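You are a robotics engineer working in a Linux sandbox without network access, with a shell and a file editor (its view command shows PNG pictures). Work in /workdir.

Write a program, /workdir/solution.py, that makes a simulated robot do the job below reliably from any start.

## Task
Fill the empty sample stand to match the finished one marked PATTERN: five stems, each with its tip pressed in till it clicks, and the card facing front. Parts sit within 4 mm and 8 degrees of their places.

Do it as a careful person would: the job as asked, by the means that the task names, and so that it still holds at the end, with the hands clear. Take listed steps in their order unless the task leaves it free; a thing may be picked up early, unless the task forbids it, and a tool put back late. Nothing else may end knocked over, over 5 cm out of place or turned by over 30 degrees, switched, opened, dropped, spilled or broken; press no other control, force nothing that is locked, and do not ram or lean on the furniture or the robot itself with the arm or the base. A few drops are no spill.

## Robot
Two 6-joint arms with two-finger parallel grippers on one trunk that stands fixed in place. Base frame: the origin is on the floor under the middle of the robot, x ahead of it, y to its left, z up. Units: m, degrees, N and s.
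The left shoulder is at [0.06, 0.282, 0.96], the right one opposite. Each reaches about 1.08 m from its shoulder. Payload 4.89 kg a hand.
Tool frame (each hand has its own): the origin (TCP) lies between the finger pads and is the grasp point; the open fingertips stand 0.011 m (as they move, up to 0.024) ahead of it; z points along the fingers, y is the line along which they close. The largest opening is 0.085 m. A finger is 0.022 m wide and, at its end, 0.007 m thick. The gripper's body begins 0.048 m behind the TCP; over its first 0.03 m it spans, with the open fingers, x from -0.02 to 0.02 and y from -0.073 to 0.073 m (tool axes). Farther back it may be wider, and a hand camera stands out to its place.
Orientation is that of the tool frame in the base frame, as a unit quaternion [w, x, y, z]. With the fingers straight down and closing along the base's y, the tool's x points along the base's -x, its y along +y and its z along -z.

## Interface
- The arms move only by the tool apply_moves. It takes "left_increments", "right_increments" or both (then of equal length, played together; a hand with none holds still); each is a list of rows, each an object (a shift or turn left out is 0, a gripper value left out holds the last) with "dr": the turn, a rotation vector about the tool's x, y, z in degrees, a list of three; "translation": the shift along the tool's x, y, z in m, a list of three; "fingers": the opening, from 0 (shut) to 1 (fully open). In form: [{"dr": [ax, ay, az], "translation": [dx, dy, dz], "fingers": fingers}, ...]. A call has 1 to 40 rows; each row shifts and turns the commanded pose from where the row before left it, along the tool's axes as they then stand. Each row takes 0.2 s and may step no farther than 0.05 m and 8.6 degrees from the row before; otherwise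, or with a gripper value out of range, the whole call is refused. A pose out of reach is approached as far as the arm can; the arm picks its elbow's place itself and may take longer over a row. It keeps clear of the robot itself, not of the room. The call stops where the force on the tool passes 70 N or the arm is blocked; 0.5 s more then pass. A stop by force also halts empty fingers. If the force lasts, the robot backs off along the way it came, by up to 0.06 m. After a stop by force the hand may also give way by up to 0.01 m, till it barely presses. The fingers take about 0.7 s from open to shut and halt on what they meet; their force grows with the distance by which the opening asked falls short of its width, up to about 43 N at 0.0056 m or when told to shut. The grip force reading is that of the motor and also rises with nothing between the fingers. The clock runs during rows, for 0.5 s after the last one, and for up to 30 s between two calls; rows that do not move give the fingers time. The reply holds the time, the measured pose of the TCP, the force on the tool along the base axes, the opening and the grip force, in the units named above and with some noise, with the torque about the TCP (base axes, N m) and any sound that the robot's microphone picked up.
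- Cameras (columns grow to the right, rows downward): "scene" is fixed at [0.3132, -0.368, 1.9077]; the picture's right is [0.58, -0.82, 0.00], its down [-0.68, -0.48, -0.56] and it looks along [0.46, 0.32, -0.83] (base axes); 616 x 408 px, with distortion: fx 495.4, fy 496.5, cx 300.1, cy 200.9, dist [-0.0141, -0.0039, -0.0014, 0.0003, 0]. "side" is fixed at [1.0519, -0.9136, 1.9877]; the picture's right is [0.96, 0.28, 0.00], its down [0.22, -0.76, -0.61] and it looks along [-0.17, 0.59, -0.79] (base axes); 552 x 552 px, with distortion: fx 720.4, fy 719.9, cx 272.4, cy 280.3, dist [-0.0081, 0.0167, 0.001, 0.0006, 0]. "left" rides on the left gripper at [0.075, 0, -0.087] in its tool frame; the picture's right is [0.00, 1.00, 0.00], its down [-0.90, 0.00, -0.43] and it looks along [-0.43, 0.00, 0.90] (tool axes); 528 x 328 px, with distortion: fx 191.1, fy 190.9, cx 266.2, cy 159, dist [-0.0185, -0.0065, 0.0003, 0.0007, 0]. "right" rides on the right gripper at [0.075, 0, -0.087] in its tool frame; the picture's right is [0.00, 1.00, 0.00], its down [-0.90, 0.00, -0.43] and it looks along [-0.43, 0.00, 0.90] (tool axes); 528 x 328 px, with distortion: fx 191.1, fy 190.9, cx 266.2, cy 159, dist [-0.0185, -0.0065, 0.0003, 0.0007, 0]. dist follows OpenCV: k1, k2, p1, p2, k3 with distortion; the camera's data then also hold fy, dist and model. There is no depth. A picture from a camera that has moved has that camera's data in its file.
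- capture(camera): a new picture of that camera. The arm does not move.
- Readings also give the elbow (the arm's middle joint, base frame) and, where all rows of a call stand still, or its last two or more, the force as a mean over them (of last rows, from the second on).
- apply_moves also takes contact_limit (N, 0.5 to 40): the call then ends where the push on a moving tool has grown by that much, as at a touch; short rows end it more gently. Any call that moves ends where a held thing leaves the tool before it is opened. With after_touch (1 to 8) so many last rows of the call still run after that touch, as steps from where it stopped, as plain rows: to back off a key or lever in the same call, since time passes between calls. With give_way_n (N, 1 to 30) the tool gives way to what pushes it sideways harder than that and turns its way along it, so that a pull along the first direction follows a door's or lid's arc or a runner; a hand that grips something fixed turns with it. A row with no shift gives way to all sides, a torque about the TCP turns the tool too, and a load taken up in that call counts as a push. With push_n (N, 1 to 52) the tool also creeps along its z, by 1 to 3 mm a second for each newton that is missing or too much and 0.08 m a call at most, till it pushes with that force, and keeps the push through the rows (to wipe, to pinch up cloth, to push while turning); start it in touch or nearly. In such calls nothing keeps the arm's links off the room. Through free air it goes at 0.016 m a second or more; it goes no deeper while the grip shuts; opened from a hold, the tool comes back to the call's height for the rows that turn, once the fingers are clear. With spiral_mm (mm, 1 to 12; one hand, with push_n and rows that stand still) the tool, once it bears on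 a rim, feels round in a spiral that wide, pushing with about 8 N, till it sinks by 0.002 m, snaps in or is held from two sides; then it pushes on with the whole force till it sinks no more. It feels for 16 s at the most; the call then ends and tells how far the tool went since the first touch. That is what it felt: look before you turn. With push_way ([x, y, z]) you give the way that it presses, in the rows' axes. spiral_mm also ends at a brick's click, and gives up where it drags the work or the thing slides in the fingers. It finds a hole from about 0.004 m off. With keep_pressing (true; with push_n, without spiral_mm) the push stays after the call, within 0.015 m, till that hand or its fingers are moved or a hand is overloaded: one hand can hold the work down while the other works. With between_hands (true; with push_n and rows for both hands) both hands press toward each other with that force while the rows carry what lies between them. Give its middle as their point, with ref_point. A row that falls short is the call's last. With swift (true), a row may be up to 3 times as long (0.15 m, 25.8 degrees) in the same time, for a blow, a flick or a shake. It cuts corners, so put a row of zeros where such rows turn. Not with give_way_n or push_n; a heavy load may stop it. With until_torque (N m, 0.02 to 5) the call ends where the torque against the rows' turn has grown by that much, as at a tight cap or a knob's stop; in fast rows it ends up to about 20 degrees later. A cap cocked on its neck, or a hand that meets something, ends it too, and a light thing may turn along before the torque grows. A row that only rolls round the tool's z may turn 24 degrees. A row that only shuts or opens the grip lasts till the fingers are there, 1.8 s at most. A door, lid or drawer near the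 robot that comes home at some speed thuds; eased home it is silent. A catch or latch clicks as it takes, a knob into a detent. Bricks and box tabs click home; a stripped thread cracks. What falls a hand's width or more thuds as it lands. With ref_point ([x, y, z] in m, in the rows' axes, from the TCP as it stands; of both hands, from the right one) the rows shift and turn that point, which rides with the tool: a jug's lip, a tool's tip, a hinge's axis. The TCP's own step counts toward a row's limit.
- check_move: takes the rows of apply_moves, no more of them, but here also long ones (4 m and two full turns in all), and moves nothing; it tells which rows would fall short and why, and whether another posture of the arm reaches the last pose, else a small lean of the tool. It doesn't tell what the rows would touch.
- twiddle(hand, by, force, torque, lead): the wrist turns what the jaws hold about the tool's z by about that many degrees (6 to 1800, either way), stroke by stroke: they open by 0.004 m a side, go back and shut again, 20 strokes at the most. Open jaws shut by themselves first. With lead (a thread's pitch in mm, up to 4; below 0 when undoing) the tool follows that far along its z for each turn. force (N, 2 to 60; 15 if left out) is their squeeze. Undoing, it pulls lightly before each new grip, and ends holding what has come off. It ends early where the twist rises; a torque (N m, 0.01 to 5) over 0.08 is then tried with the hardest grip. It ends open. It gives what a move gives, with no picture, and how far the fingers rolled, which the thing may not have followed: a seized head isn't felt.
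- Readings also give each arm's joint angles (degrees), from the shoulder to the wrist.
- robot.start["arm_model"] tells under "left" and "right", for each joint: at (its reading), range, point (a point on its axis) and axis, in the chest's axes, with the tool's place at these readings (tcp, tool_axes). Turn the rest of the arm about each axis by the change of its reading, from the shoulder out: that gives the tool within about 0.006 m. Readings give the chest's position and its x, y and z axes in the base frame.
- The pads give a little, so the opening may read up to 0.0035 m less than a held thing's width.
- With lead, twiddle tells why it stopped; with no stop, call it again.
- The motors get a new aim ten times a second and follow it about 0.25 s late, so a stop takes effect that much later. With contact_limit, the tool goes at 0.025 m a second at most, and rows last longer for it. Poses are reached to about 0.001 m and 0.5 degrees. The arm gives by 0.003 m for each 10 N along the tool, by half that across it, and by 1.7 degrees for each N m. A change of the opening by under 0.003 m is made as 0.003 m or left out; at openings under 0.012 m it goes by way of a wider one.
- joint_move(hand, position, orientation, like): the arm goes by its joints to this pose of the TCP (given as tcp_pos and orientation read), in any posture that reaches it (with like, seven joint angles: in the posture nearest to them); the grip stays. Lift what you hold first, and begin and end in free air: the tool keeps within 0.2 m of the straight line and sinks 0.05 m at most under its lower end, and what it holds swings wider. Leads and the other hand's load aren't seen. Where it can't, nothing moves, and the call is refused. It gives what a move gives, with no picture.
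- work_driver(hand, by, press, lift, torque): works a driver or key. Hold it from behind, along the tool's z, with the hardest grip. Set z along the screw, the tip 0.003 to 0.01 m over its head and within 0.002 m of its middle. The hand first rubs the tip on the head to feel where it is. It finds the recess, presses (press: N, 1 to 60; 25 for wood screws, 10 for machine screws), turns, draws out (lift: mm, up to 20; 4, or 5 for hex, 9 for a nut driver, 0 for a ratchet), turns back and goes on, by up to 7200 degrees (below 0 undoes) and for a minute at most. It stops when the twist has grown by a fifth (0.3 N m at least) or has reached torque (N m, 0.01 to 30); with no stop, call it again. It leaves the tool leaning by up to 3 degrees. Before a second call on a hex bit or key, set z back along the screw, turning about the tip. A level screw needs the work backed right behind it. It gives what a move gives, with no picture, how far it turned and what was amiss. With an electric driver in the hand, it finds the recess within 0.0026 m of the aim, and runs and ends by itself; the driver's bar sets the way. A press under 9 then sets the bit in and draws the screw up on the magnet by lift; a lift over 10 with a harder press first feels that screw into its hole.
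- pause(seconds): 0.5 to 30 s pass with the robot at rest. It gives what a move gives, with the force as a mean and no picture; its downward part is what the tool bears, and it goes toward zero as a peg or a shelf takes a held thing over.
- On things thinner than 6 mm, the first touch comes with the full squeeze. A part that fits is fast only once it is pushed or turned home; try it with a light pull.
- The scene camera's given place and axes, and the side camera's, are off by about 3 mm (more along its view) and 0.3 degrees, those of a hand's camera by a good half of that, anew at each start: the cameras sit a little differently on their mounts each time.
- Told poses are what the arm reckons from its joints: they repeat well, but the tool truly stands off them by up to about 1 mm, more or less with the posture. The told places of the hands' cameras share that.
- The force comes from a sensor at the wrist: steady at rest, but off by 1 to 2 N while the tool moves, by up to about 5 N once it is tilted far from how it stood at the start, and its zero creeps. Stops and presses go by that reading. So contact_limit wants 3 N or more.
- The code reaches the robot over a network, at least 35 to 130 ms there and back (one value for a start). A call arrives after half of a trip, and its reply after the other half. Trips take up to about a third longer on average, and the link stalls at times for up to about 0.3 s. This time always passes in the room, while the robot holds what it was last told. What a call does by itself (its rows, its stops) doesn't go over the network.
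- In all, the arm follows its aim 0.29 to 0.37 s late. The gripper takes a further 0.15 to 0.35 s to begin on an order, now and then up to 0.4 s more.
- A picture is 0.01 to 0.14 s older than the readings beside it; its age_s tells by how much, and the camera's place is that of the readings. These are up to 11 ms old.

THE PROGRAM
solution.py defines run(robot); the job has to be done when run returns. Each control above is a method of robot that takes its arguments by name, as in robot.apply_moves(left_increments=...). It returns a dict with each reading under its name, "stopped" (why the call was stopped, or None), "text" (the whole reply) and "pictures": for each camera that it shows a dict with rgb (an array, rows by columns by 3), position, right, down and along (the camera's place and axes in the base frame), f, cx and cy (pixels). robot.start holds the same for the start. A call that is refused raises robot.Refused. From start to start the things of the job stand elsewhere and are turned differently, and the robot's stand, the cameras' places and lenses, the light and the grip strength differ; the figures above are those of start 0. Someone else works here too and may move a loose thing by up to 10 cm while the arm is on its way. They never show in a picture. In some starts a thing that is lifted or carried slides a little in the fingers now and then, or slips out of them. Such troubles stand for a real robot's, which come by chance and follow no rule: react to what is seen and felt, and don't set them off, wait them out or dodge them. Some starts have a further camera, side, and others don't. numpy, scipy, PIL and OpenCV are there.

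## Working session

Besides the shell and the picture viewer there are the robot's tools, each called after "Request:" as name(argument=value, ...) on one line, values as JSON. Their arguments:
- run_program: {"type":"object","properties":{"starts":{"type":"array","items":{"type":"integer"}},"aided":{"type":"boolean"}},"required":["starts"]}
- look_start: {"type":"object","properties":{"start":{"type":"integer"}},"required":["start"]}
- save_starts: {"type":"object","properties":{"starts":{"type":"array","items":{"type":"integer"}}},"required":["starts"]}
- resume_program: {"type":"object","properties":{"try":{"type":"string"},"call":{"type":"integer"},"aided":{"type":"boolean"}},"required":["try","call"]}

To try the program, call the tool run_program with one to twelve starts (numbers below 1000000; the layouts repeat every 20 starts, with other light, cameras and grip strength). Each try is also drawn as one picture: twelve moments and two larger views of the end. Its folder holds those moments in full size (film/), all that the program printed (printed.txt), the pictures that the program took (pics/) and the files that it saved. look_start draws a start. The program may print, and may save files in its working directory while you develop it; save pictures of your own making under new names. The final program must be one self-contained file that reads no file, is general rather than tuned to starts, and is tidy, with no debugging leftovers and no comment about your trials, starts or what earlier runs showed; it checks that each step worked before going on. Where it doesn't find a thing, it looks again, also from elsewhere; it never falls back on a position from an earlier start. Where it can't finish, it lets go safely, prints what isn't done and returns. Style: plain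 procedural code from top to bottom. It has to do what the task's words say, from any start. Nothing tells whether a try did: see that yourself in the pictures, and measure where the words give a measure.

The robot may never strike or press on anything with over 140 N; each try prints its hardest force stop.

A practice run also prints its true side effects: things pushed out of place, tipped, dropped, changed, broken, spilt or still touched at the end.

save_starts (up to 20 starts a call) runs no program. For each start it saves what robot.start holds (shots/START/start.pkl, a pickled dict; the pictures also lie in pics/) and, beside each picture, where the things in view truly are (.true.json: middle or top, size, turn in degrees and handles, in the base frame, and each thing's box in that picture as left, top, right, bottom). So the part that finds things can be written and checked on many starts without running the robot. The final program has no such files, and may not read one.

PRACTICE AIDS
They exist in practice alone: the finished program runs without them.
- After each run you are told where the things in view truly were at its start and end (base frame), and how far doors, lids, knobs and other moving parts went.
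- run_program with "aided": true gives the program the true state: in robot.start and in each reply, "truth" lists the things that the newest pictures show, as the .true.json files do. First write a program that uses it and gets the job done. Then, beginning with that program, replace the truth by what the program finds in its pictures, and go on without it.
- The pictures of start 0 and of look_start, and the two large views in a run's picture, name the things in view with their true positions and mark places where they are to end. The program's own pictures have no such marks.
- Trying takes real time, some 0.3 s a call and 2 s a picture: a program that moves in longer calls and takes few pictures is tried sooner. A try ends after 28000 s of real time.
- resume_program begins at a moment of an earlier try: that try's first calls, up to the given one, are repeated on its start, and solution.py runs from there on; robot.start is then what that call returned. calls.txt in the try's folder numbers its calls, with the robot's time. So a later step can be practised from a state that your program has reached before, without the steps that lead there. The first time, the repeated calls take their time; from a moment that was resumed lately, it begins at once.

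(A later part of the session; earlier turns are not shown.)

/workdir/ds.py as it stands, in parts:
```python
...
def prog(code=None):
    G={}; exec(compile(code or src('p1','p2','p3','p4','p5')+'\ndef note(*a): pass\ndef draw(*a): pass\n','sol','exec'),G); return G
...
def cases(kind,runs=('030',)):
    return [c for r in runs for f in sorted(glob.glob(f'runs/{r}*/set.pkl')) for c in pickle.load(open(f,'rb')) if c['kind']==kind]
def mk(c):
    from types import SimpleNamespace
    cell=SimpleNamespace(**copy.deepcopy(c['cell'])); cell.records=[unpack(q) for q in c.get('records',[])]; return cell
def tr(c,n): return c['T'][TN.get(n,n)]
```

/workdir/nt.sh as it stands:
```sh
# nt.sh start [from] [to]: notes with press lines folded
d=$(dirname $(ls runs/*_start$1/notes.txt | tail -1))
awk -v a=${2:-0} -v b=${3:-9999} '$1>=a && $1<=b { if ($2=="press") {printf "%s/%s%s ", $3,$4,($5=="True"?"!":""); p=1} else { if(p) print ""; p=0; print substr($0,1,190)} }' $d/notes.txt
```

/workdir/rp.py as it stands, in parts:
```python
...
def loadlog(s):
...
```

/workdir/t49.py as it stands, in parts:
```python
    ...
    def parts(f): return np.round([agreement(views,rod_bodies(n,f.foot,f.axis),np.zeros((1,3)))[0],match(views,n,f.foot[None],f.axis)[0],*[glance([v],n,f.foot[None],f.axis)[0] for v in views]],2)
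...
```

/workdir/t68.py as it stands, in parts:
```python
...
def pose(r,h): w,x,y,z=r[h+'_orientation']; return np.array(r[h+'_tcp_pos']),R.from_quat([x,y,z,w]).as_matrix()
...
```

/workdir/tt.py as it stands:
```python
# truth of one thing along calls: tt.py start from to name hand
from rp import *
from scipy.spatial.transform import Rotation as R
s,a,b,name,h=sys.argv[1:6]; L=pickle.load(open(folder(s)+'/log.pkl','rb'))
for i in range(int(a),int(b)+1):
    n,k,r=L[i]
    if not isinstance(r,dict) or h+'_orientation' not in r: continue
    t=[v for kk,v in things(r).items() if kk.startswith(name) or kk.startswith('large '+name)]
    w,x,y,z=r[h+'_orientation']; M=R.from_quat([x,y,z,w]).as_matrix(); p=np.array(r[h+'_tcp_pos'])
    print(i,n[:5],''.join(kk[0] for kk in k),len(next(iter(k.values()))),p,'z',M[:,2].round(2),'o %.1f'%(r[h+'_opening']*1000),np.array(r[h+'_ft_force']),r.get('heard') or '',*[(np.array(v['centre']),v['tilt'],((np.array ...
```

```bash
cd /workdir; export OMP_NUM_THREADS=1 OPENBLAS_NUM_THREADS=1; cat rp.py | head -60; sh nt.sh 214 735 790; python3 tt.py 214 744 766 "steel" left | cut -c1-200 | head -30; python3 tt.py 214 744 766 "steel" right | cut -c1-200 | head -30
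```

```text
"""replay a logged run offline"""
from dv import *
import os,sys
np.set_printoptions(precision=3,suppress=True,linewidth=200)
def folder(s):
    return s if isinstance(s,str) and '_' in s and os.path.isdir(s) else os.path.dirname(sorted(glob.glob(f'runs/*_start{s}/notes.txt'))[-1])
def loadlog(s):
    d=folder(s); L=pickle.load(open(d+'/log.pkl','rb'))
    fs=[f for f in sorted(glob.glob(d+'/pics/*.png'),key=lambda f:int(os.path.basename(f).split('_')[0])) if not os.path.basename(f).startswith('000_')]
    i=0
    for n,k,r in L:
        if not isinstance(r,dict): continue
        for c,p in r['pictures'].items():
            if n=='start': f=d+f'/pics/000_{c}.png'
            else: f=fs[i]; i+=1; assert c in f,(f,c)
            p['rgb']=cv2.imread(f)[...,::-1].copy(); p['file']=f
    return L
class Stop(BaseException): pass
class Fake:
    replay=1
    class Refused(Exception): pass
    def __init__(s,L,upto=1e9): s.L=L; s.i=0; s.start=L[0][2]; s.upto=upto
    def __getattr__(s,n):
        def f(**k):
            s.i+=1
            if s.i>=min(len(s.L),s.upto) or s.L[s.i][0]!=n or set(s.L[s.i][1])!=set(k): print('replay stops at',s.i); raise Stop
            if isinstance(s.L[s.i][2],str): raise s.Refused(s.L[s.i][2])
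            return s.L[s.i][2]
        return f
def replay(s,upto=1e9,code=None,patch=None):
    G={}; exec(compile(code or open(folder(s)+'/solution.py').read(),'sol','exec'),G); G['LIMIT']=1e9; S=G['SKETCH']
    def dr(tag,pics,model,at):
        for p in pics:
            im=draw(G,p,model(p),scale=4); big=cv2.resize(p.mask,None,fx=4,fy=4,interpolation=cv2.INTER_NEAREST)
            im[...,2]=np.where(big>0.5,im[...,2],np.maximum(im[...,2],70))
            S.append((len(G['REC'].log)-1,tag,crop(G,p,im,at+0.008*G['UP'],40,4)))
    G['draw']=dr
    if patch: patch(G)
    try: G['run'](Fake(loadlog(s),upto))
    except Stop: pass
    return G
def show(G,sel=lambda i,t:True,cols=4,n=16):
    S=[x for x in G['SKETCH'] if sel(x[0],x[1])][:n]
    sheet([x[2][::-1,::-1] for x in S],cols,'v/a.png',1,['%d %s'%x[:2] for x in S])
736 held steel ball tip 0.772 0 0.403 [-1.7 0.612 -2.6] [-1.4 0.043 0.000]
739 held steel ball tip 0.704 0 0.533 [-1.4 -0.605 0.834] [-0.778 -0.260 0.000]
742 held steel ball tip 0.737 0 0.466 [-1.5 0.347 -2.8] [-2.5 0.700 0.000]
745 held steel ball tip 0.731 0 0.480 [-1.6 0.366 -2.8] [-2.5 0.752 0.000]
746 peck [0.000 0.000]
1.0/4.1 2.0/3.2 3.1/2.4 4.2/2.1 5.6/1.4 7.3/0.905 7.3/0.213 8.6/-0.595 9.5/-0.880 9.6/-2.2 11.4/-2.6 11.7/-3.8 11.4/-5.1 13.1/-5.1 10.8/-7.6 
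763 SETBACK the steel ball tip has not clicked
782 found pattern [0.865 0.356 -3.0] 2.0
782 spot pattern [0.865 0.352 -1.9] 0 0.454
782 found stand [0.843 0.073 12.0] 0.568
782 spot stand [0.847 0.079 12.0] 0 0.447
782 found tip board [0.811 -0.171 -9.0] 1.7
782 spot tip board [0.815 -0.168 -9.7] 0 0.507
782 spot stem board [0.729 0.345 -0.040] 0 0.795
782 card [0.264 0.007]
782 standing [[pin 0.486] [gre 0.480] [mas 0.415] [whi 0.387] [sil 0.688] [blu 0.449] [gol 0.442]]
782 suspects [[1.1 0.842 0.035] [0.963 0.872 0.001] [0.893 0.893 0.462] [0.770 0.868 0.454] [0.765 0.862 0.192] [0.765 0.887 0.091]]
789 fits 3 [[ste 0.641]] steel ball tip [0.842 0.035 0.819] [0.000 0.000 1.0] 8
746 apply r 4 [0.827 0.115 0.903] z [ 0.86 -0.28 -0.42] o 19.9 [0.9 0.4 1.7]  (array([0.845, 0.036, 0.832]), 1, array([ 46., -69.,  68.])) 
747 apply rc 4 [0.827 0.115 0.903] z [ 0.86 -0.28 -0.42] o 19.9 [0.8 0.3 1.7]  (array([0.845, 0.036, 0.827]), 1, array([ 51., -69.,  70.])) 
748 apply r 3 [0.827 0.115 0.903] z [ 0.86 -0.28 -0.42] o 19.9 [1.1 0.3 1.8]  (array([0.845, 0.035, 0.826]), 2, array([ 52., -70.,  71.])) 
749 apply r 3 [0.827 0.115 0.903] z [ 0.86 -0.28 -0.42] o 19.9 [0.9 0.4 1.6]  (array([0.845, 0.035, 0.825]), 2, array([ 53., -70.,  71.])) 
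750 apply r 3 [0.827 0.115 0.903] z [ 0.86 -0.28 -0.42] o 19.9 [0.9 0.3 1.6]  (array([0.845, 0.035, 0.824]), 2, array([ 54., -70.,  71.])) 
751 apply r 3 [0.827 0.115 0.903] z [ 0.86 -0.28 -0.42] o 19.9 [1.  0.6 1.7]  (array([0.845, 0.035, 0.824]), 2, array([ 54., -70.,  71.])) 
752 apply r 3 [0.827 0.115 0.903] z [ 0.86 -0.28 -0.42] o 19.9 [1.  0.3 1.8]  (array([0.845, 0.035, 0.824]), 2, array([ 54., -70.,  71.])) 
753 apply r 3 [0.827 0.115 0.903] z [ 0.86 -0.28 -0.42] o 19.9 [0.9 0.4 1.7]  (array([0.845, 0.035, 0.823]), 2, array([ 55., -70.,  72.])) 
754 apply r 3 [0.827 0.115 0.903] z [ 0.86 -0.28 -0.42] o 19.9 [1.  0.5 1.6]  (array([0.846, 0.035, 0.822]), 2, array([ 55., -70.,  73.])) 
755 apply r 3 [0.827 0.115 0.903] z [ 0.86 -0.28 -0.42] o 19.9 [1.2 0.4 1.9]  (array([0.845, 0.035, 0.822]), 3, array([ 56., -70.,  72.])) 
756 apply r 3 [0.827 0.115 0.903] z [ 0.86 -0.28 -0.42] o 19.9 [1.2 0.4 1.7]  (array([0.846, 0.035, 0.821]), 3, array([ 56., -70.,  74.])) 
757 apply r 3 [0.827 0.115 0.903] z [ 0.86 -0.28 -0.42] o 19.9 [0.9 0.4 1.8]  (array([0.845, 0.035, 0.821]), 9, array([ 56., -70.,  73.])) 
758 apply r 3 [0.827 0.115 0.903] z [ 0.86 -0.28 -0.42] o 19.9 [1.  0.4 1.6]  (array([0.845, 0.035, 0.821]), 9, array([ 57., -70.,  73.])) 
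759 apply r 3 [0.827 0.115 0.903] z [ 0.86 -0.28 -0.42] o 19.9 [1.1 0.2 1.7]  (array([0.845, 0.034, 0.821]), 10, array([ 56., -71.,  73.])) 
760 apply r 3 [0.827 0.115 0.903] z [ 0.86 -0.28 -0.42] o 19.9 [1.1 0.5 1.6]  (array([0.845, 0.034, 0.821]), 10, array([ 56., -71.,  73.])) 
761 apply r 3 [0.827 0.115 0.903] z [ 0.86 -0.28 -0.42] o 19.9 [0.9 0.2 1.7]  (array([0.845, 0.035, 0.821]), 10, array([ 57., -70.,  73.])) 
762 apply r 3 [0.827 0.115 0.903] z [ 0.86 -0.28 -0.42] o 19.9 [0.9 0.3 1.7]  (array([0.845, 0.034, 0.821]), 9, array([ 56., -71.,  73.])) 
763 apply r 1 [0.827 0.115 0.903] z [ 0.86 -0.28 -0.42] o 19.9 [0.9 0.2 1.8]  (array([0.843, 0.036, 0.823]), 0, array([ 55., -70.,  70.])) 
764 apply l 23 [0.449 0.499 1.001] z [ 0.  0. -1.] o 19.9 [0.1 0.7 0.1]  (array([0.843, 0.036, 0.823]), 0, array([-393., -464.,  178.])) 
765 apply r 28 [0.449 0.499 1.001] z [ 0.    0.01 -1.  ] o 19.9 [0.2 0.4 0.5]  (array([0.843, 0.036, 0.823]), 0, array([-393., -464.,  177.])) 
766 apply l 14 [0.719 0.373 0.91 ] z [ 0.42  0.01 -0.91] o 85.1 [0.3 0.4 0.3]  (array([0.843, 0.036, 0.823]), 0, array([ -75., -338.,  129.])) 
746 apply r 4 [0.84  0.025 0.852] z [ 0.33  0.56 -0.76] o 12.0 [-1.9 -2.3  0.5]  (array([0.845, 0.036, 0.832]), 1, array([ 4.,  1., 23.])) 
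747 apply rc 4 [0.841 0.025 0.846] z [ 0.33  0.56 -0.76] o 12.0 [-2.  -2.2  0.8]  (array([0.845, 0.036, 0.827]), 1, array([ 4.,  2., 22.])) 
748 apply r 3 [0.841 0.025 0.846] z [ 0.33  0.56 -0.75] o 12.0 [-2.3 -2.5  1.5]  (array([0.845, 0.035, 0.826]), 2, array([ 5.,  1., 22.])) 
749 apply r 3 [0.841 0.025 0.845] z [ 0.33  0.56 -0.75] o 12.0 [-2.2 -2.4  2.5]  (array([0.845, 0.035, 0.825]), 2, array([ 5.,  1., 22.])) 
750 apply r 3 [0.841 0.025 0.844] z [ 0.34  0.56 -0.75] o 12.0 [-2.3 -2.2  3.6]  (array([0.845, 0.035, 0.824]), 2, array([ 5.,  1., 22.])) 
751 apply r 3 [0.841 0.025 0.844] z [ 0.33  0.56 -0.75] o 12.0 [-2.3 -2.2  4.7]  (array([0.845, 0.035, 0.824]), 2, array([ 5.,  1., 22.])) 
752 apply r 3 [0.841 0.025 0.843] z [ 0.34  0.57 -0.75] o 12.0 [-2.3 -2.1  6.1]  (array([0.845, 0.035, 0.824]), 2, array([ 5.,  1., 22.])) 
753 apply r 3 [0.841 0.025 0.843] z [ 0.34  0.57 -0.75] o 12.0 [-2.4 -2.2  7.8]  (array([0.845, 0.035, 0.823]), 2, array([ 5.,  1., 22.])) 
754 apply r 3 [0.841 0.025 0.842] z [ 0.34  0.57 -0.75] o 12.0 [-2.8 -2.   7.8]  (array([0.846, 0.035, 0.822]), 2, array([ 4.,  1., 23.])) 
755 apply r 3 [0.841 0.025 0.841] z [ 0.34  0.57 -0.75] o 12.0 [-2.7 -2.4  9.1]  (array([0.845, 0.035, 0.822]), 3, array([ 5.,  2., 21.])) 
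756 apply r 3 [0.842 0.025 0.841] z [ 0.34  0.57 -0.75] o 12.0 [-2.9 -2.2 10. ]  (array([0.846, 0.035, 0.821]), 3, array([ 5.,  1., 22.])) 
757 apply r 3 [0.842 0.024 0.84 ] z [ 0.34  0.57 -0.75] o 11.5 [-1.9 -2.8 10.1]  (array([0.845, 0.035, 0.821]), 9, array([ 4.,  3., 21.])) 
758 apply r 3 [0.841 0.025 0.839] z [ 0.34  0.57 -0.75] o 11.2 [-1.6 -2.8 11.9]  (array([0.845, 0.035, 0.821]), 9, array([ 4.,  2., 21.])) 
759 apply r 3 [0.842 0.024 0.838] z [ 0.34  0.57 -0.75] o 11.2 [-1.5 -2.7 12.2]  (array([0.845, 0.034, 0.821]), 10, array([ 4.,  2., 19.])) 
760 apply r 3 [0.842 0.024 0.837] z [ 0.34  0.57 -0.75] o 11.2 [-1.6 -2.6 11.9]  (array([0.845, 0.034, 0.821]), 10, array([ 3.,  2., 18.])) 
761 apply r 3 [0.842 0.025 0.837] z [ 0.34  0.57 -0.75] o 11.2 [-2.  -2.9 13.6]  (array([0.845, 0.035, 0.821]), 10, array([ 3.,  2., 19.])) 
762 apply r 3 [0.841 0.024 0.834] z [ 0.34  0.57 -0.75] o 11.2 [-1.9 -2.4 11.3]  (array([0.845, 0.034, 0.821]), 9, array([ 1.,  2., 17.])) 
763 apply r 1 [0.842 0.024 0.834] z [ 0.34  0.57 -0.75] o 22.7 [-1.9 -2.5  1.1]  (array([0.843, 0.036, 0.823]), 0, array([-1.,  5., 15.])) 
764 apply l 23 [0.842 0.024 0.834] z [ 0.34  0.57 -0.75] o 22.7 [-2.2 -2.6  0.5]  (array([0.843, 0.036, 0.823]), 0, array([-1.,  5., 15.])) 
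765 apply r 28 [ 0.451 -0.5    1.   ] z [ 0. -0. -1.] o 22.7 [ 0.7 -1.   0. ]  (array([0.843, 0.036, 0.823]), 0, array([-396.,  534.,  176.])) 
766 apply l 14 [ 0.451 -0.5    1.   ] z [ 0. -0. -1.] o 22.7 [ 0.6 -1.3 -0.1]  (array([0.843, 0.036, 0.823]), 0, array([-395.,  534.,  177.])) 
```

```bash
cd /workdir; export OMP_NUM_THREADS=1 OPENBLAS_NUM_THREADS=1; cat ds.py; cat mkset.py; sh nt.sh 244 0 60 | head -30;  sh nt.sh 244 230 480 | grep -v "found \|spot \|standing\|^[0-9]* card"
```

```text
from rp import *
import copy
def prog(code=None):
    G={}; exec(compile(code or src('p1','p2','p3','p4','p5')+'\ndef note(*a): pass\ndef draw(*a): pass\n','sol','exec'),G); return G
def unpack(q):
    raw=dict(q['raw']); raw['rgb']=cv2.imread(raw['file'])[...,::-1].copy(); h,w=raw['rgb'].shape[:2]
    from types import SimpleNamespace
    return SimpleNamespace(**q['d'],raw=raw,image=np.float32(raw['rgb']/q['w']),mask=np.unpackbits(q['mask'])[:h*w].reshape(h,w).astype(np.float32))
def cases(kind,runs=('030',)):
    return [c for r in runs for f in sorted(glob.glob(f'runs/{r}*/set.pkl')) for c in pickle.load(open(f,'rb')) if c['kind']==kind]
def mk(c):
    from types import SimpleNamespace
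    cell=SimpleNamespace(**copy.deepcopy(c['cell'])); cell.records=[unpack(q) for q in c.get('records',[])]; return cell
def tr(c,n): return c['T'][TN.get(n,n)]
# collect the inputs of look_round / suspects / plan_rescue with the truth, by replay
from rp import *
import multiprocessing as mp, copy
def pack(p):
    w=p.raw['rgb'].reshape(-1,3).sum(0)/p.image.reshape(-1,3).astype(float).sum(0)
    d={k:v for k,v in vars(p).items() if k not in('image','mask','raw')}
    return dict(d=d,w=w,mask=np.packbits(p.mask>0.5),raw={k:v for k,v in p.raw.items() if k!='rgb'})
def snap(cell): return copy.deepcopy({k:v for k,v in vars(cell).items() if k not in('robot','reading','records')})
def one(d):
    out=[]
    def patch(G):
        lr,su,pr=G['look_round'],G['suspects'],G['approach']
        def T(): return copy.deepcopy(G['REC'].truth)
        def look_round(cell,point):
            pics=lr(cell,point); out.append(dict(kind='inspect',d=d,i=len(G['REC'].log)-1,cell=snap(cell),point=point,pics=[pack(p) for p in pics],lost=G['lost'](cell),T=T(),records=[pack(p) for p in cell.records])); return pics
        def suspects(cell,pics,records,names):
            out.append(dict(kind='suspects',d=d,i=len(G['REC'].log)-1,cell=snap(cell),pics=[pack(p) for p in pics],records=[pack(p) for p in records],lost=names,T=T())); return su(cell,pics,records,names)
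        def approach(cell,name,planner):
            if planner is G['plan_rescue']: out.append(dict(kind='rescue',d=d,i=len(G['REC'].log)-1,cell=snap(cell),name=name,T=T()))
            return pr(cell,name,planner)
        sp=G['sight_part']
        def sight_part(cell,pic,name):
            out.append(dict(kind='sight',d=d,i=len(G['REC'].log)-1,cell=snap(cell),name=name,pics=[pack(pic)],T=T())); return sp(cell,pic,name)
        lu,tk=G['line_up'],G['take']
        def line_up(cell,turned):
            c=dict(kind='lineup',d=d,i=len(G['REC'].log)-1,cell=snap(cell),turned=turned,pics=[],Ts=[],width=[]); out.append(c)
            def take(cell,hand):
                p=tk(cell,hand); c['pics'].append(pack(p)); c['Ts'].append(T()); c['width'].append(G['opening'](cell,cell.held.hand)); return p
            G['take']=take
            try: return lu(cell,turned)
            finally: G['take']=tk
        G.update(line_up=line_up,print=lambda *a:None,sight_part=sight_part,look_round=look_round,suspects=suspects,approach=approach)
    try: replay(d,patch=patch)
    except Exception as e: print(d,repr(e))
    pickle.dump(out,open(d+'/set.pkl','wb')); return d,len(out)
if __name__=='__main__':
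    cv2.setNumThreads(1)
    for o in mp.Pool(2,maxtasksperchild=1).imap_unordered(one,[d for r in sys.argv[1:] for d in sorted(glob.glob(f'runs/{r}*'))],1): print(*o,flush=True)
11 first pattern [0.912 0.312 -3.0] 1.8
11 first stand [0.864 0.028 -3.0] 0.780
11 first tip board [0.860 -0.228 0.000] 1.9
11 first stem board [0.772 0.296 0.000] 1.1
29 found pattern [0.912 0.304 -3.0] 2.0
29 spot pattern [0.915 0.309 -3.2] 0 0.832
29 found stand [0.872 0.024 -3.0] 0.727
29 spot stand [0.875 0.028 -2.9] 0 0.723
29 found tip board [0.860 -0.228 0.000] 1.8
29 spot tip board [0.866 -0.229 0.128] 0 0.690
29 found stem board [0.772 0.296 -3.0] 1.2
29 spot stem board [0.772 0.296 -1.4] 0 0.850
29 pattern [[pin 0 0.465] [whi 1 0.535] [blu 2 0.565] [gol 3 0.446] [gre 4 0.533] [lip 4 0.579] [mas 0 0.459] [sil 1 0.788] [flo 2 0.705] [ste 3 0.474]]
29 card [0.294 0.004]
29 standing [[pin 0.505] [whi 0.625] [blu 0.544] [gol 0.487] [gre 0.591] [lip 0.017] [mas 0.019] [sil 0.032] [flo 0.555] [ste 0.463]]
29 suspects [[1.4 0.720 -0.114] [1.4 0.837 -0.441] [1.2 0.931 -0.113] [0.778 0.955 -0.149] [0.631 0.961 0.193] [0.564 0.927 0.174]]
35 fits 3 [[lip 1.7] [mas 0.507] [sil 0.676]] lip brush [0.722 -0.123 0.754] [-0.271 0.961 0.052] None
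35 fits 3 [[mas 0.304] [sil 0.259]] mascara brush [0.707 -0.122 0.754] [0.413 0.908 -0.070] None
41 fits 3 [[mas 0.255] [sil 1.5]] silicone tip [0.836 -0.441 0.756] [0.628 -0.740 -0.242] None
41 fits 3 [[mas 0.143]] mascara brush [0.828 -0.446 0.754] [-0.726 0.684 -0.070] None
47 fits 3 [[mas 1.5]] mascara brush [0.931 -0.119 0.754] [-0.112 -0.991 -0.070] None
50 sight pink stem 1.3 [1.0 -0.729 0.000]
53 pick pink stem left False -0.065
54 width 6.4
55 lift -1.4 6.4
56 lift -1.1 6.4
57 lift -0.900 6.4
230 lift -0.800 9.6
231 lift -0.300 9.6
232 lift -0.600 9.6
236 goal flocked tip 0.384 0.602 [-0.153 -0.053 0.253] [-0.115 0.028 0.000] [0.172 -0.141 0.211]
239 held flocked tip 0.631 0 0.577 [-0.910 -0.156 1.9] [-0.008 0.359 -0.000]
242 held flocked tip 0.647 0 0.577 [-0.603 -0.116 2.0] [-0.073 0.525 0.000]
243 peck [0.000 0.000]
4.2/6.3 5.8/5.9 7.1/5.5 7.5/4.2 8.2/3.8 9.9/3.1 7.7/0.697! 
256 sight steel ball tip 1.1 [-0.002 -0.750 0.000]
259 pick steel ball tip right False -0.156
260 width 12.0
261 lift 0.000 12.0
262 lift -0.400 12.0
263 lift -0.800 12.0
267 goal steel ball tip 0.382 0.670 [0.136 0.452 0.656] [-0.076 -0.031 -0.000] [-0.104 -0.310 0.116]
270 held steel ball tip 0.818 4 0.598 [-0.929 -0.058 1.5] [1.2 3.8 -0.042]
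273 held steel ball tip 0.817 0 0.678 [-0.982 0.085 1.3] [0.953 -0.266 -0.000]
274 peck [0.000 0.000]
3.8/5.1 5.1/4.8 6.8/4.4 6.6/3.4 8.1/2.8 8.7/2.6 9.8/2.2 8.5/-0.287! 
288 sight lip brush 1.8 [-0.048 -0.894 0.000]
291 pick lip brush right False -0.127
292 width 7.2
293 lift -0.400 7.2
294 lift -0.800 7.2
295 lift -1.2 7.2
299 goal lip brush 0.430 0.543 [-0.745 0.273 0.561] [-0.151 0.050 -0.000] [0.247 -0.313 0.733]
302 held lip brush 1.6 0 0.867 [-3.0 0.509 1.9] [1.0 0.592 -0.000]
305 held lip brush 1.6 0 0.861 [-2.9 0.544 2.0] [1.1 0.206 -0.000]
306 peck [0.000 0.000]
3.7/4.8 4.1/4.5 5.6/4.1 6.7/3.2 7.7/2.6 9.1/2.1 8.0/-0.767! 
355 sight card 0.781 [-0.001 -0.000 0.090]
358 pick card right False -0.476
359 width 2.0
360 lift -0.500 2.0
361 lift -0.700 2.0
362 lift -0.300 2.0
366 goal card 0.823 0.878 [-0.185 -0.096 -0.241] [-0.104 0.040 -0.047] [0.561 0.093 -0.010]
366 held card 1.6 0 0.469 [0.514 -0.242 -5.1] [0.284 0.045 -0.110]
369 held card 1.7 0 0.588 [-0.326 -0.538 0.453] [0.184 0.046 0.132]
372 held card 1.7 0 0.647 [-0.493 -0.525 0.645] [0.164 0.140 0.152]
373 peck [0.000 0.000]
374 lower True 11.6
376 peck [1.6 -0.400]
377 lower True 12.0
379 peck [-1.6 -0.400]
380 lower True 0.279
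384 sight mascara brush 1.8 [1.6 -0.253 0.000]
387 pick mascara brush right True 2.1
389 width 0.000
390 SETBACK the fingers did not get hold of the mascara brush
408 suspects [[1.2 0.934 -0.116] [0.967 0.903 -0.140] [0.940 0.957 -0.152] [0.760 0.904 -0.288] [0.754 0.901 -0.321] [0.733 0.903 -0.222]]
412 fits 2 [[mas 1.4]] mascara brush [0.935 -0.120 0.754] [-0.153 -0.986 -0.070] None
414 sight mascara brush 0.154 [7.8 7.6 -0.000]
414 SETBACK the mascara brush is no longer where it was
432 suspects [[0.913 1.0 -0.119] [0.605 0.907 0.127] [0.204 0.924 -0.129] [0.467 0.966 -0.030] [0.456 0.934 0.411] [0.451 0.922 0.205]]
436 fits 2 [[mas 0.683]] mascara brush [1.0 -0.125 0.754] [0.827 0.558 -0.070] None
443 fits 3 [[mas 0.573]] mascara brush [0.893 0.134 0.774] [0.992 -0.105 -0.070] None
451 fits 3 [[mas 1.0]] mascara brush [0.995 -0.003 0.754] [0.091 0.993 -0.070] None
457 fits 3 [[mas 0.635]] mascara brush [0.949 0.414 0.754] [-0.990 0.120 -0.070] None
479 suspects [[0.738 0.930 0.148] [0.676 0.931 0.124] [0.631 0.889 0.175] [0.598 0.963 0.427] [0.419 0.886 -0.102] [0.394 0.808 0.333]]
```

```bash
cd /workdir; export OMP_NUM_THREADS=1 OPENBLAS_NUM_THREADS=1; ls -d runs/*_start{104,124,144,164,184,204,224,244} 2>/dev/null; for s in 144 184 224; do echo == $s; sh nt.sh $s | grep "mascara\|SETBACK\|END" | grep -v "held\|goal" | cut -c1-150 | head -24; done; python3 tt.py 244 383 392 mascara right | cut -c1-220
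```

```text
runs/014_start104
runs/026_start124
runs/028_start144
runs/031_start184
runs/035_start224
runs/036_start244
== 144
37 candidate mascara brush 0.365 [0.928 -0.118 0.750]
41 fits [[mas 0.914 0.693] [mas 0.739 0.696]] mascara brush [0.931 -0.119 0.756] [-0.123 -0.991 0.050]
74 SETBACK the white stem slipped out of the fingers
148 SETBACK the gold stem slipped out of the fingers
221 SETBACK the green stem slipped out of the fingers
347 SETBACK something is in the way of the silicone tip
430 SETBACK something is in the way of the silicone tip
491 SETBACK the lip brush is no longer where it was
550 SETBACK the lip brush slipped out of the fingers
575 SETBACK the silicone tip is no longer where it was
625 SETBACK the silicone tip slipped out of the fingers
651 SETBACK the lip brush is no longer where it was
750 END real 959.9 cpu 152.3 sim 1800.5
== 184
35 fits 3 [[mas 0.231] [sil 0.213]] mascara brush [0.732 -0.129 0.754] [0.187 -0.980 -0.070] None
41 fits 3 [[mas 0.154]] mascara brush [0.843 -0.455 0.754] [0.928 -0.365 -0.070] None
47 fits 3 [[mas 1.5]] mascara brush [0.931 -0.118 0.754] [-0.124 -0.990 -0.070] None
371 sight mascara brush 1.7 [0.470 -0.108 0.000]
374 pick mascara brush right False 1.4
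388 fits 3 [[mas 1.7]] mascara brush [0.761 -0.081 0.754] [0.608 -0.791 -0.070] None
390 sight mascara brush 1.6 [-1.5 0.461 -0.000]
393 pick mascara brush right False 0.471
444 END real 520.1 cpu 50.2 sim 915.5
== 224
35 fits 3 [[mas 0.339] [sil 0.328]] mascara brush [0.696 -0.098 0.754] [-0.065 -0.995 -0.070] None
41 fits 3 [[mas 0.194]] mascara brush [0.824 -0.434 0.754] [0.011 0.998 -0.070] None
47 fits 3 [[mas 1.4]] mascara brush [0.930 -0.120 0.754] [-0.123 -0.990 -0.070] None
168 SETBACK the silicone tip is no longer where it was
457 sight mascara brush 1.3 [0.234 0.655 -0.000]
461 pick mascara brush right True 3.4
463 SETBACK the fingers did not get hold of the mascara brush
485 fits 2 [[mas 1.1]] mascara brush [0.929 -0.125 0.756] [0.276 0.903 -0.330] None
487 sight mascara brush 1.3 [-2.4 -2.8 -0.000]
490 pick mascara brush right False 0.307
492 SETBACK the mascara brush slipped out of the fingers
516 fits 3 [[mas 1.1]] mascara brush [0.937 -0.121 0.754] [-0.784 -0.617 -0.070] None
518 sight mascara brush 1.6 [1.0 -0.064 0.000]
521 pick mascara brush right False 0.048
536 fits 3 [[mas 1.5]] mascara brush [0.756 -0.082 0.754] [0.684 -0.727 -0.070] None
538 sight mascara brush 1.6 [-1.4 0.027 0.000]
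541 pick mascara brush right False 0.171
589 END real 3643.1 cpu 317.4 sim 1914.7
383 apply r 31 [ 0.932 -0.108  0.836] z [ 0.03  0.26 -0.96] o 50.0 [-0.3  0.3  0.4]  (array([ 0.931, -0.12 ,  0.754]), 94, array([-34.,   1.,  76.])) 
385 apply r 4 [ 0.933 -0.115  0.836] z [ 0.03  0.26 -0.96] o 16.8 [-0.5  0.3 -0.4]  (array([ 0.931, -0.12 ,  0.754]), 94, array([-27.,  -1.,  78.])) 
386 apply rc 13 [ 0.932 -0.115  0.785] z [ 0.03  0.26 -0.96] o 16.8 [-1.   0.7  0.1]  (array([ 0.931, -0.12 ,  0.754]), 94, array([-14.,  -1.,  28.])) 
387 apply rc 5 [ 0.932 -0.114  0.779] z [ 0.03  0.26 -0.96] o 16.8 [-0.7  0.8  0.4]  (array([ 0.931, -0.12 ,  0.754]), 94, array([-12.,  -0.,  23.])) stopped in row 5 (right hand): the force
388 apply r 4 [ 0.932 -0.114  0.781] z [ 0.03  0.26 -0.96] o 16.8 [-0.8  0.6  0.4]  (array([ 0.931, -0.12 ,  0.754]), 94, array([-13.,  -1.,  24.])) 
389 apply r 1 [ 0.933 -0.115  0.785] z [ 0.03  0.26 -0.96] o 0.0 [-0.5 -0.6  6.4]  (array([ 0.933, -0.121,  0.755]), 94, array([-14.,   1.,  27.])) 
390 apply r 1 [ 0.933 -0.115  0.785] z [ 0.03  0.26 -0.96] o 16.8 [-0.3  0.4  0.3]  (array([ 0.935, -0.121,  0.754]), 94, array([-14.,   3.,  28.])) 
391 apply r 28 [ 0.45  -0.501  1.   ] z [ 0. -0. -1.] o 16.8 [-0.3  0.4 -0.5]  (array([ 0.935, -0.121,  0.754]), 94, array([-485.,  380.,  245.])) 
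392 apply l 16 [ 0.451 -0.501  1.   ] z [ 0. -0. -1.] o 16.8 [-0.2  0.1 -0.7]  (array([ 0.935, -0.121,  0.754]), 94, array([-485.,  380.,  245.])) 
```

```bash
cd /workdir; export OMP_NUM_THREADS=1 OPENBLAS_NUM_THREADS=1; cat > t81.py <<'E'
from ds import *
G=prog()
for c in cases('rescue',('036_start244','035_start224')):
    cell=mk(c); n=c['name']; p=G['plan_rescue'](cell,n)
    print(c['d'],c['i'],n,cell.card_in,np.array(cell.area),cell.spots['tip board'],G['middle_of'](n,cell.parts[n]),cell.parts[n].axis,'true',tr(c,n)['centre'],c['T']['tip board']['centre'],c['T']['tip board'].get('yaw'))
    if p:
        room=G['clearance'](p.hand,p.pose,G['hand_points'](p.width),G['obstacles'](cell,[n],0.75))
        print('   ',p.hand,p.pose[0],p.pose[1][:,2],p.pose[1][:,1],p.width,p.endwise,room)
E
python3 t81.py; ls runs/036_start244/pics | head -400 | tr '\n' ' ' | cut -c1-200; python3 - <<'E'
from rp import *
L=loadlog('244')
for i in (47,384,412):
    for j in range(i-4,i+1):
        if L[j][0]=='capture': print(j,[p['file'] for p in L[j][2]['pictures'].values()])
E
```

```text
runs/036_start244 166 mascara brush tip board [ 0.666  0.975 -0.478  0.512] [ 0.866 -0.229  0.128] [ 0.931 -0.119  0.754] [-0.112 -0.991 -0.07 ] true [0.931, -0.12, 0.754] [0.866, -0.23, 0.765] -90.0
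runs/036_start244 166 silicone tip tip board [ 0.666  0.975 -0.478  0.512] [ 0.866 -0.229  0.128] [ 0.836 -0.441  0.756] [ 0.628 -0.74  -0.242] true [0.836, -0.441, 0.756] [0.866, -0.23, 0.765] -90.0
    right [ 0.835 -0.44   0.775] [ 0.  0. -1.] [0.762 0.647 0.   ] 0.02 False 0.049703666327138275
runs/036_start244 187 mascara brush tip board [ 0.666  0.975 -0.478  0.512] [ 0.866 -0.229  0.128] [ 0.931 -0.119  0.754] [-0.112 -0.991 -0.07 ] true [0.931, -0.12, 0.754] [0.866, -0.23, 0.765] -90.0
runs/036_start244 223 mascara brush tip board [ 0.666  0.975 -0.478  0.512] [ 0.866 -0.229  0.128] [ 0.931 -0.119  0.754] [-0.112 -0.991 -0.07 ] true [0.931, -0.12, 0.754] [0.866, -0.23, 0.765] -90.0
runs/036_start244 254 mascara brush tip board [ 0.666  0.975 -0.478  0.512] [ 0.866 -0.229  0.128] [ 0.931 -0.119  0.754] [-0.112 -0.991 -0.07 ] true [0.931, -0.12, 0.754] [0.866, -0.23, 0.765] -90.0
runs/036_start244 286 mascara brush tip board [ 0.666  0.975 -0.478  0.512] [ 0.866 -0.229  0.128] [ 0.931 -0.119  0.754] [-0.112 -0.991 -0.07 ] true [0.931, -0.12, 0.754] [0.866, -0.23, 0.765] -90.0
runs/036_start244 317 mascara brush tip board [ 0.666  0.975 -0.478  0.512] [ 0.866 -0.229  0.128] [ 0.931 -0.119  0.754] [-0.112 -0.991 -0.07 ] true [0.931, -0.12, 0.754] [0.866, -0.23, 0.765] -90.0
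runs/036_start244 335 mascara brush tip board [ 0.666  0.975 -0.478  0.512] [ 0.866 -0.229  0.093] [ 0.931 -0.119  0.754] [-0.112 -0.991 -0.07 ] true [0.931, -0.12, 0.754] [0.866, -0.23, 0.765] -90.0
runs/036_start244 353 mascara brush tip board [ 0.666  0.975 -0.478  0.512] [ 0.866 -0.229  0.076] [ 0.931 -0.119  0.754] [-0.112 -0.991 -0.07 ] true [0.931, -0.12, 0.754] [0.866, -0.23, 0.765] -90.0
runs/036_start244 382 mascara brush stand [ 0.666  0.975 -0.478  0.512] [ 0.865 -0.229  0.166] [ 0.931 -0.119  0.754] [-0.112 -0.991 -0.07 ] true [0.931, -0.12, 0.754] [0.866, -0.23, 0.765] -90.0
    right [ 0.932 -0.108  0.777] [ 0.029  0.257 -0.966] [ 0.994 -0.113  0.   ] 0.017 False -4.504667464722001e-05
runs/036_start244 412 mascara brush stand [ 0.666  0.975 -0.478  0.512] [ 0.866 -0.229  0.046] [ 0.935 -0.12   0.754] [-0.153 -0.986 -0.07 ] true [0.935, -0.121, 0.754] [0.866, -0.23, 0.765] -90.0
    right [ 0.946 -0.122  0.778] [ 0.256 -0.04  -0.966] [0.153 0.988 0.   ] 0.043 True 0.003625320846470617
runs/036_start244 501 mascara brush stand [ 0.666  0.975 -0.478  0.512] [ 0.86  -0.229  0.471] [ 0.995 -0.003  0.754] [ 0.091  0.993 -0.07 ] true [1.02, -0.122, 0.754] [0.866, -0.23, 0.765] -90.0
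    left [ 0.987 -0.003  0.773] [ 0.498 -0.046 -0.866] [-0.091 -0.996  0.   ] 0.043 True 3.600690362012637e-05
runs/036_start244 601 mascara brush stand [ 0.666  0.975 -0.478  0.512] [ 0.861 -0.229 -0.095] [0.901 0.139 0.763] [ 0.742 -0.314 -0.593] true [1.02, -0.122, 0.754] [0.866, -0.23, 0.765] -90.0
    left [0.905 0.149 0.782] [ 0.101  0.238 -0.966] [-0.921  0.39   0.   ] 0.037 True 0.00027447105445402325
runs/036_start244 694 mascara brush stand [ 0.666  0.975 -0.478  0.512] [ 0.861 -0.229  0.032] [0.995 0.184 0.754] [ 0.077 -0.995 -0.07 ] true [1.02, -0.122, 0.754] [0.866, -0.23, 0.765] -90.0
    left [1.    0.184 0.776] [ 0.258  0.02  -0.966] [-0.077  0.997  0.   ] 0.043 True 0.0013933455794221672
runs/036_start244 783 mascara brush stand [ 0.666  0.975 -0.478  0.512] [ 0.866 -0.229 -0.068] [0.945 0.388 0.767] [ 0.003 -0.762  0.647] true [1.02, -0.122, 0.754] [0.866, -0.23, 0.765] -90.0
    left [0.956 0.388 0.798] [ 0.259  0.001 -0.966] [-0.004  1.     0.   ] 0.035 True -0.00039780537870486455
runs/036_start244 872 mascara brush stand [ 0.666  0.975 -0.478  0.512] [ 0.866 -0.229 -0.043] [0.993 0.238 0.754] [-0.039  0.997 -0.07 ] true [1.02, -0.122, 0.754] [0.866, -0.23, 0.765] -90.0
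runs/036_start244 890 mascara brush stand [ 0.666  0.975 -0.478  0.512] [ 0.866 -0.229  0.011] [0.993 0.238 0.754] [-0.039  0.997 -0.07 ] true [1.02, -0.122, 0.754] [0.866, -0.23, 0.765] -90.0
runs/036_start244 908 mascara brush stand [ 0.666  0.975 -0.478  0.512] [ 0.866 -0.229  0.022] [0.993 0.238 0.754] [-0.039  0.997 -0.07 ] true [1.02, -0.122, 0.754] [0.866, -0.23, 0.765] -90.0
runs/035_start224 165 mascara brush tip board [ 0.666  0.975 -0.482  0.508] [ 0.865 -0.23  -0.042] [ 0.93  -0.12   0.754] [-0.123 -0.99  -0.07 ] true [0.931, -0.12, 0.754] [0.866, -0.23, 0.765] -90.0
runs/035_start224 165 silicone tip tip board [ 0.666  0.975 -0.482  0.508] [ 0.865 -0.23  -0.042] [ 0.836 -0.441  0.756] [ 0.615 -0.751 -0.242] true [0.836, -0.441, 0.756] [0.866, -0.23, 0.765] -90.0
    right [ 0.835 -0.44   0.775] [ 0.  0. -1.] [0.774 0.633 0.   ] 0.02 False 0.05387930095872316
runs/035_start224 192 mascara brush tip board [ 0.666  0.975 -0.482  0.508] [ 0.865 -0.23  -0.159] [ 0.93  -0.12   0.754] [-0.123 -0.99  -0.07 ] true [0.931, -0.12, 0.754] [0.866, -0.23, 0.765] -90.0
runs/035_start224 225 mascara brush tip board [ 0.666  0.975 -0.482  0.508] [ 0.865 -0.23  -0.159] [ 0.93  -0.12   0.754] [-0.123 -0.99  -0.07 ] true [0.931, -0.12, 0.754] [0.866, -0.23, 0.765] -90.0
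runs/035_start224 257 mascara brush tip board [ 0.666  0.975 -0.482  0.508] [ 0.865 -0.23  -0.159] [ 0.93  -0.12   0.754] [-0.123 -0.99  -0.07 ] true [0.931, -0.12, 0.754] [0.866, -0.23, 0.765] -90.0
runs/035_start224 290 mascara brush tip board [ 0.666  0.975 -0.482  0.508] [ 0.865 -0.23  -0.159] [ 0.93  -0.12   0.754] [-0.123 -0.99  -0.07 ] true [0.931, -0.12, 0.754] [0.866, -0.23, 0.765] -90.0
runs/035_start224 392 mascara brush tip board [ 0.666  0.975 -0.482  0.508] [ 0.865 -0.23  -0.159] [ 0.93  -0.12   0.754] [-0.123 -0.99  -0.07 ] true [0.931, -0.12, 0.754] [0.866, -0.23, 0.765] -90.0
runs/035_start224 410 mascara brush tip board [ 0.666  0.975 -0.482  0.508] [ 0.865 -0.23  -0.116] [ 0.93  -0.12   0.754] [-0.123 -0.99  -0.07 ] true [0.931, -0.12, 0.754] [0.866, -0.23, 0.765] -90.0
runs/035_start224 428 mascara brush tip board [ 0.666  0.975 -0.482  0.508] [ 0.865 -0.231 -0.148] [ 0.93  -0.12   0.754] [-0.123 -0.99  -0.07 ] true [0.931, -0.12, 0.754] [0.866, -0.23, 0.765] -90.0
runs/035_start224 454 mascara brush stand [ 0.666  0.975 -0.482  0.508] [ 0.865 -0.229  0.017] [ 0.93  -0.12   0.754] [-0.123 -0.99  -0.07 ] true [0.931, -0.12, 0.754] [0.866, -0.23, 0.765] -90.0
    right [ 0.932 -0.108  0.777] [ 0.032  0.257 -0.966] [-0.992  0.124  0.   ] 0.017 False -4.504667464722001e-05
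runs/035_start224 485 mascara brush stand [ 0.666  0.975 -0.482  0.508] [ 0.865 -0.231 -0.408] [ 0.929 -0.125  0.756] [ 0.276  0.903 -0.33 ] true [0.931, -0.12, 0.754] [0.866, -0.23, 0.765] -90.0
    right [ 0.933 -0.122  0.777] [ 0.189  0.177 -0.966] [-0.682  0.731  0.   ] 0.03 False 0.0014823288202765298
runs/035_start224 516 mascara brush stand [ 0.666  0.975 -0.482  0.508] [ 0.862 -0.235 -0.094] [ 0.937 -0.121  0.754] [-0.784 -0.617 -0.07 ] true [0.937, -0.121, 0.754] [0.863, -0.235, 0.765] -90.0
    right [ 0.935 -0.123  0.777] [ 0.393  0.309 -0.866] [ 0.619 -0.785  0.   ] 0.017 False 0.005249963368265589
000_left.json 000_left.png 000_right.json 000_right.png 000_scene.json 000_scene.png 000_side.json 000_side.png 005_left.json 005_left.png 008_left.json 008_left.png 012_right.json 012_right.png 014_r
43 ['runs/036_start244/pics/057_right.png']
45 ['runs/036_start244/pics/059_right.png']
47 ['runs/036_start244/pics/062_right.png']
384 ['runs/036_start244/pics/430_right.png']
408 ['runs/036_start244/pics/456_right.png']
410 ['runs/036_start244/pics/458_right.png']
412 ['runs/036_start244/pics/460_right.png']
```

```bash
cd /workdir; export OMP_NUM_THREADS=1 OPENBLAS_NUM_THREADS=1; python3 - <<'E'
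from rp import *
L=loadlog('244')
ims=[]
for j in (430,432,434,436):
    if L[j][0]=='capture':
        p=list(L[j][2]['pictures'].values())[0]; ims.append(p['rgb'][::-1,::-1]); print(j,p['position'])
while len(ims)<4: ims.append(ims[0]*0)
im=np.vstack([np.hstack(ims[:2]),np.hstack(ims[2:4])])
cv2.imwrite('v/a.png',cv2.resize(im[...,::-1],None,fx=1.4,fy=1.4,interpolation=cv2.INTER_CUBIC))
E
```

```text
430 [ 0.798 -0.338  0.995]
432 [ 0.662 -0.338  0.959]
434 [ 0.922 -0.117  0.931]
436 [ 0.948 -0.246  0.947]
```

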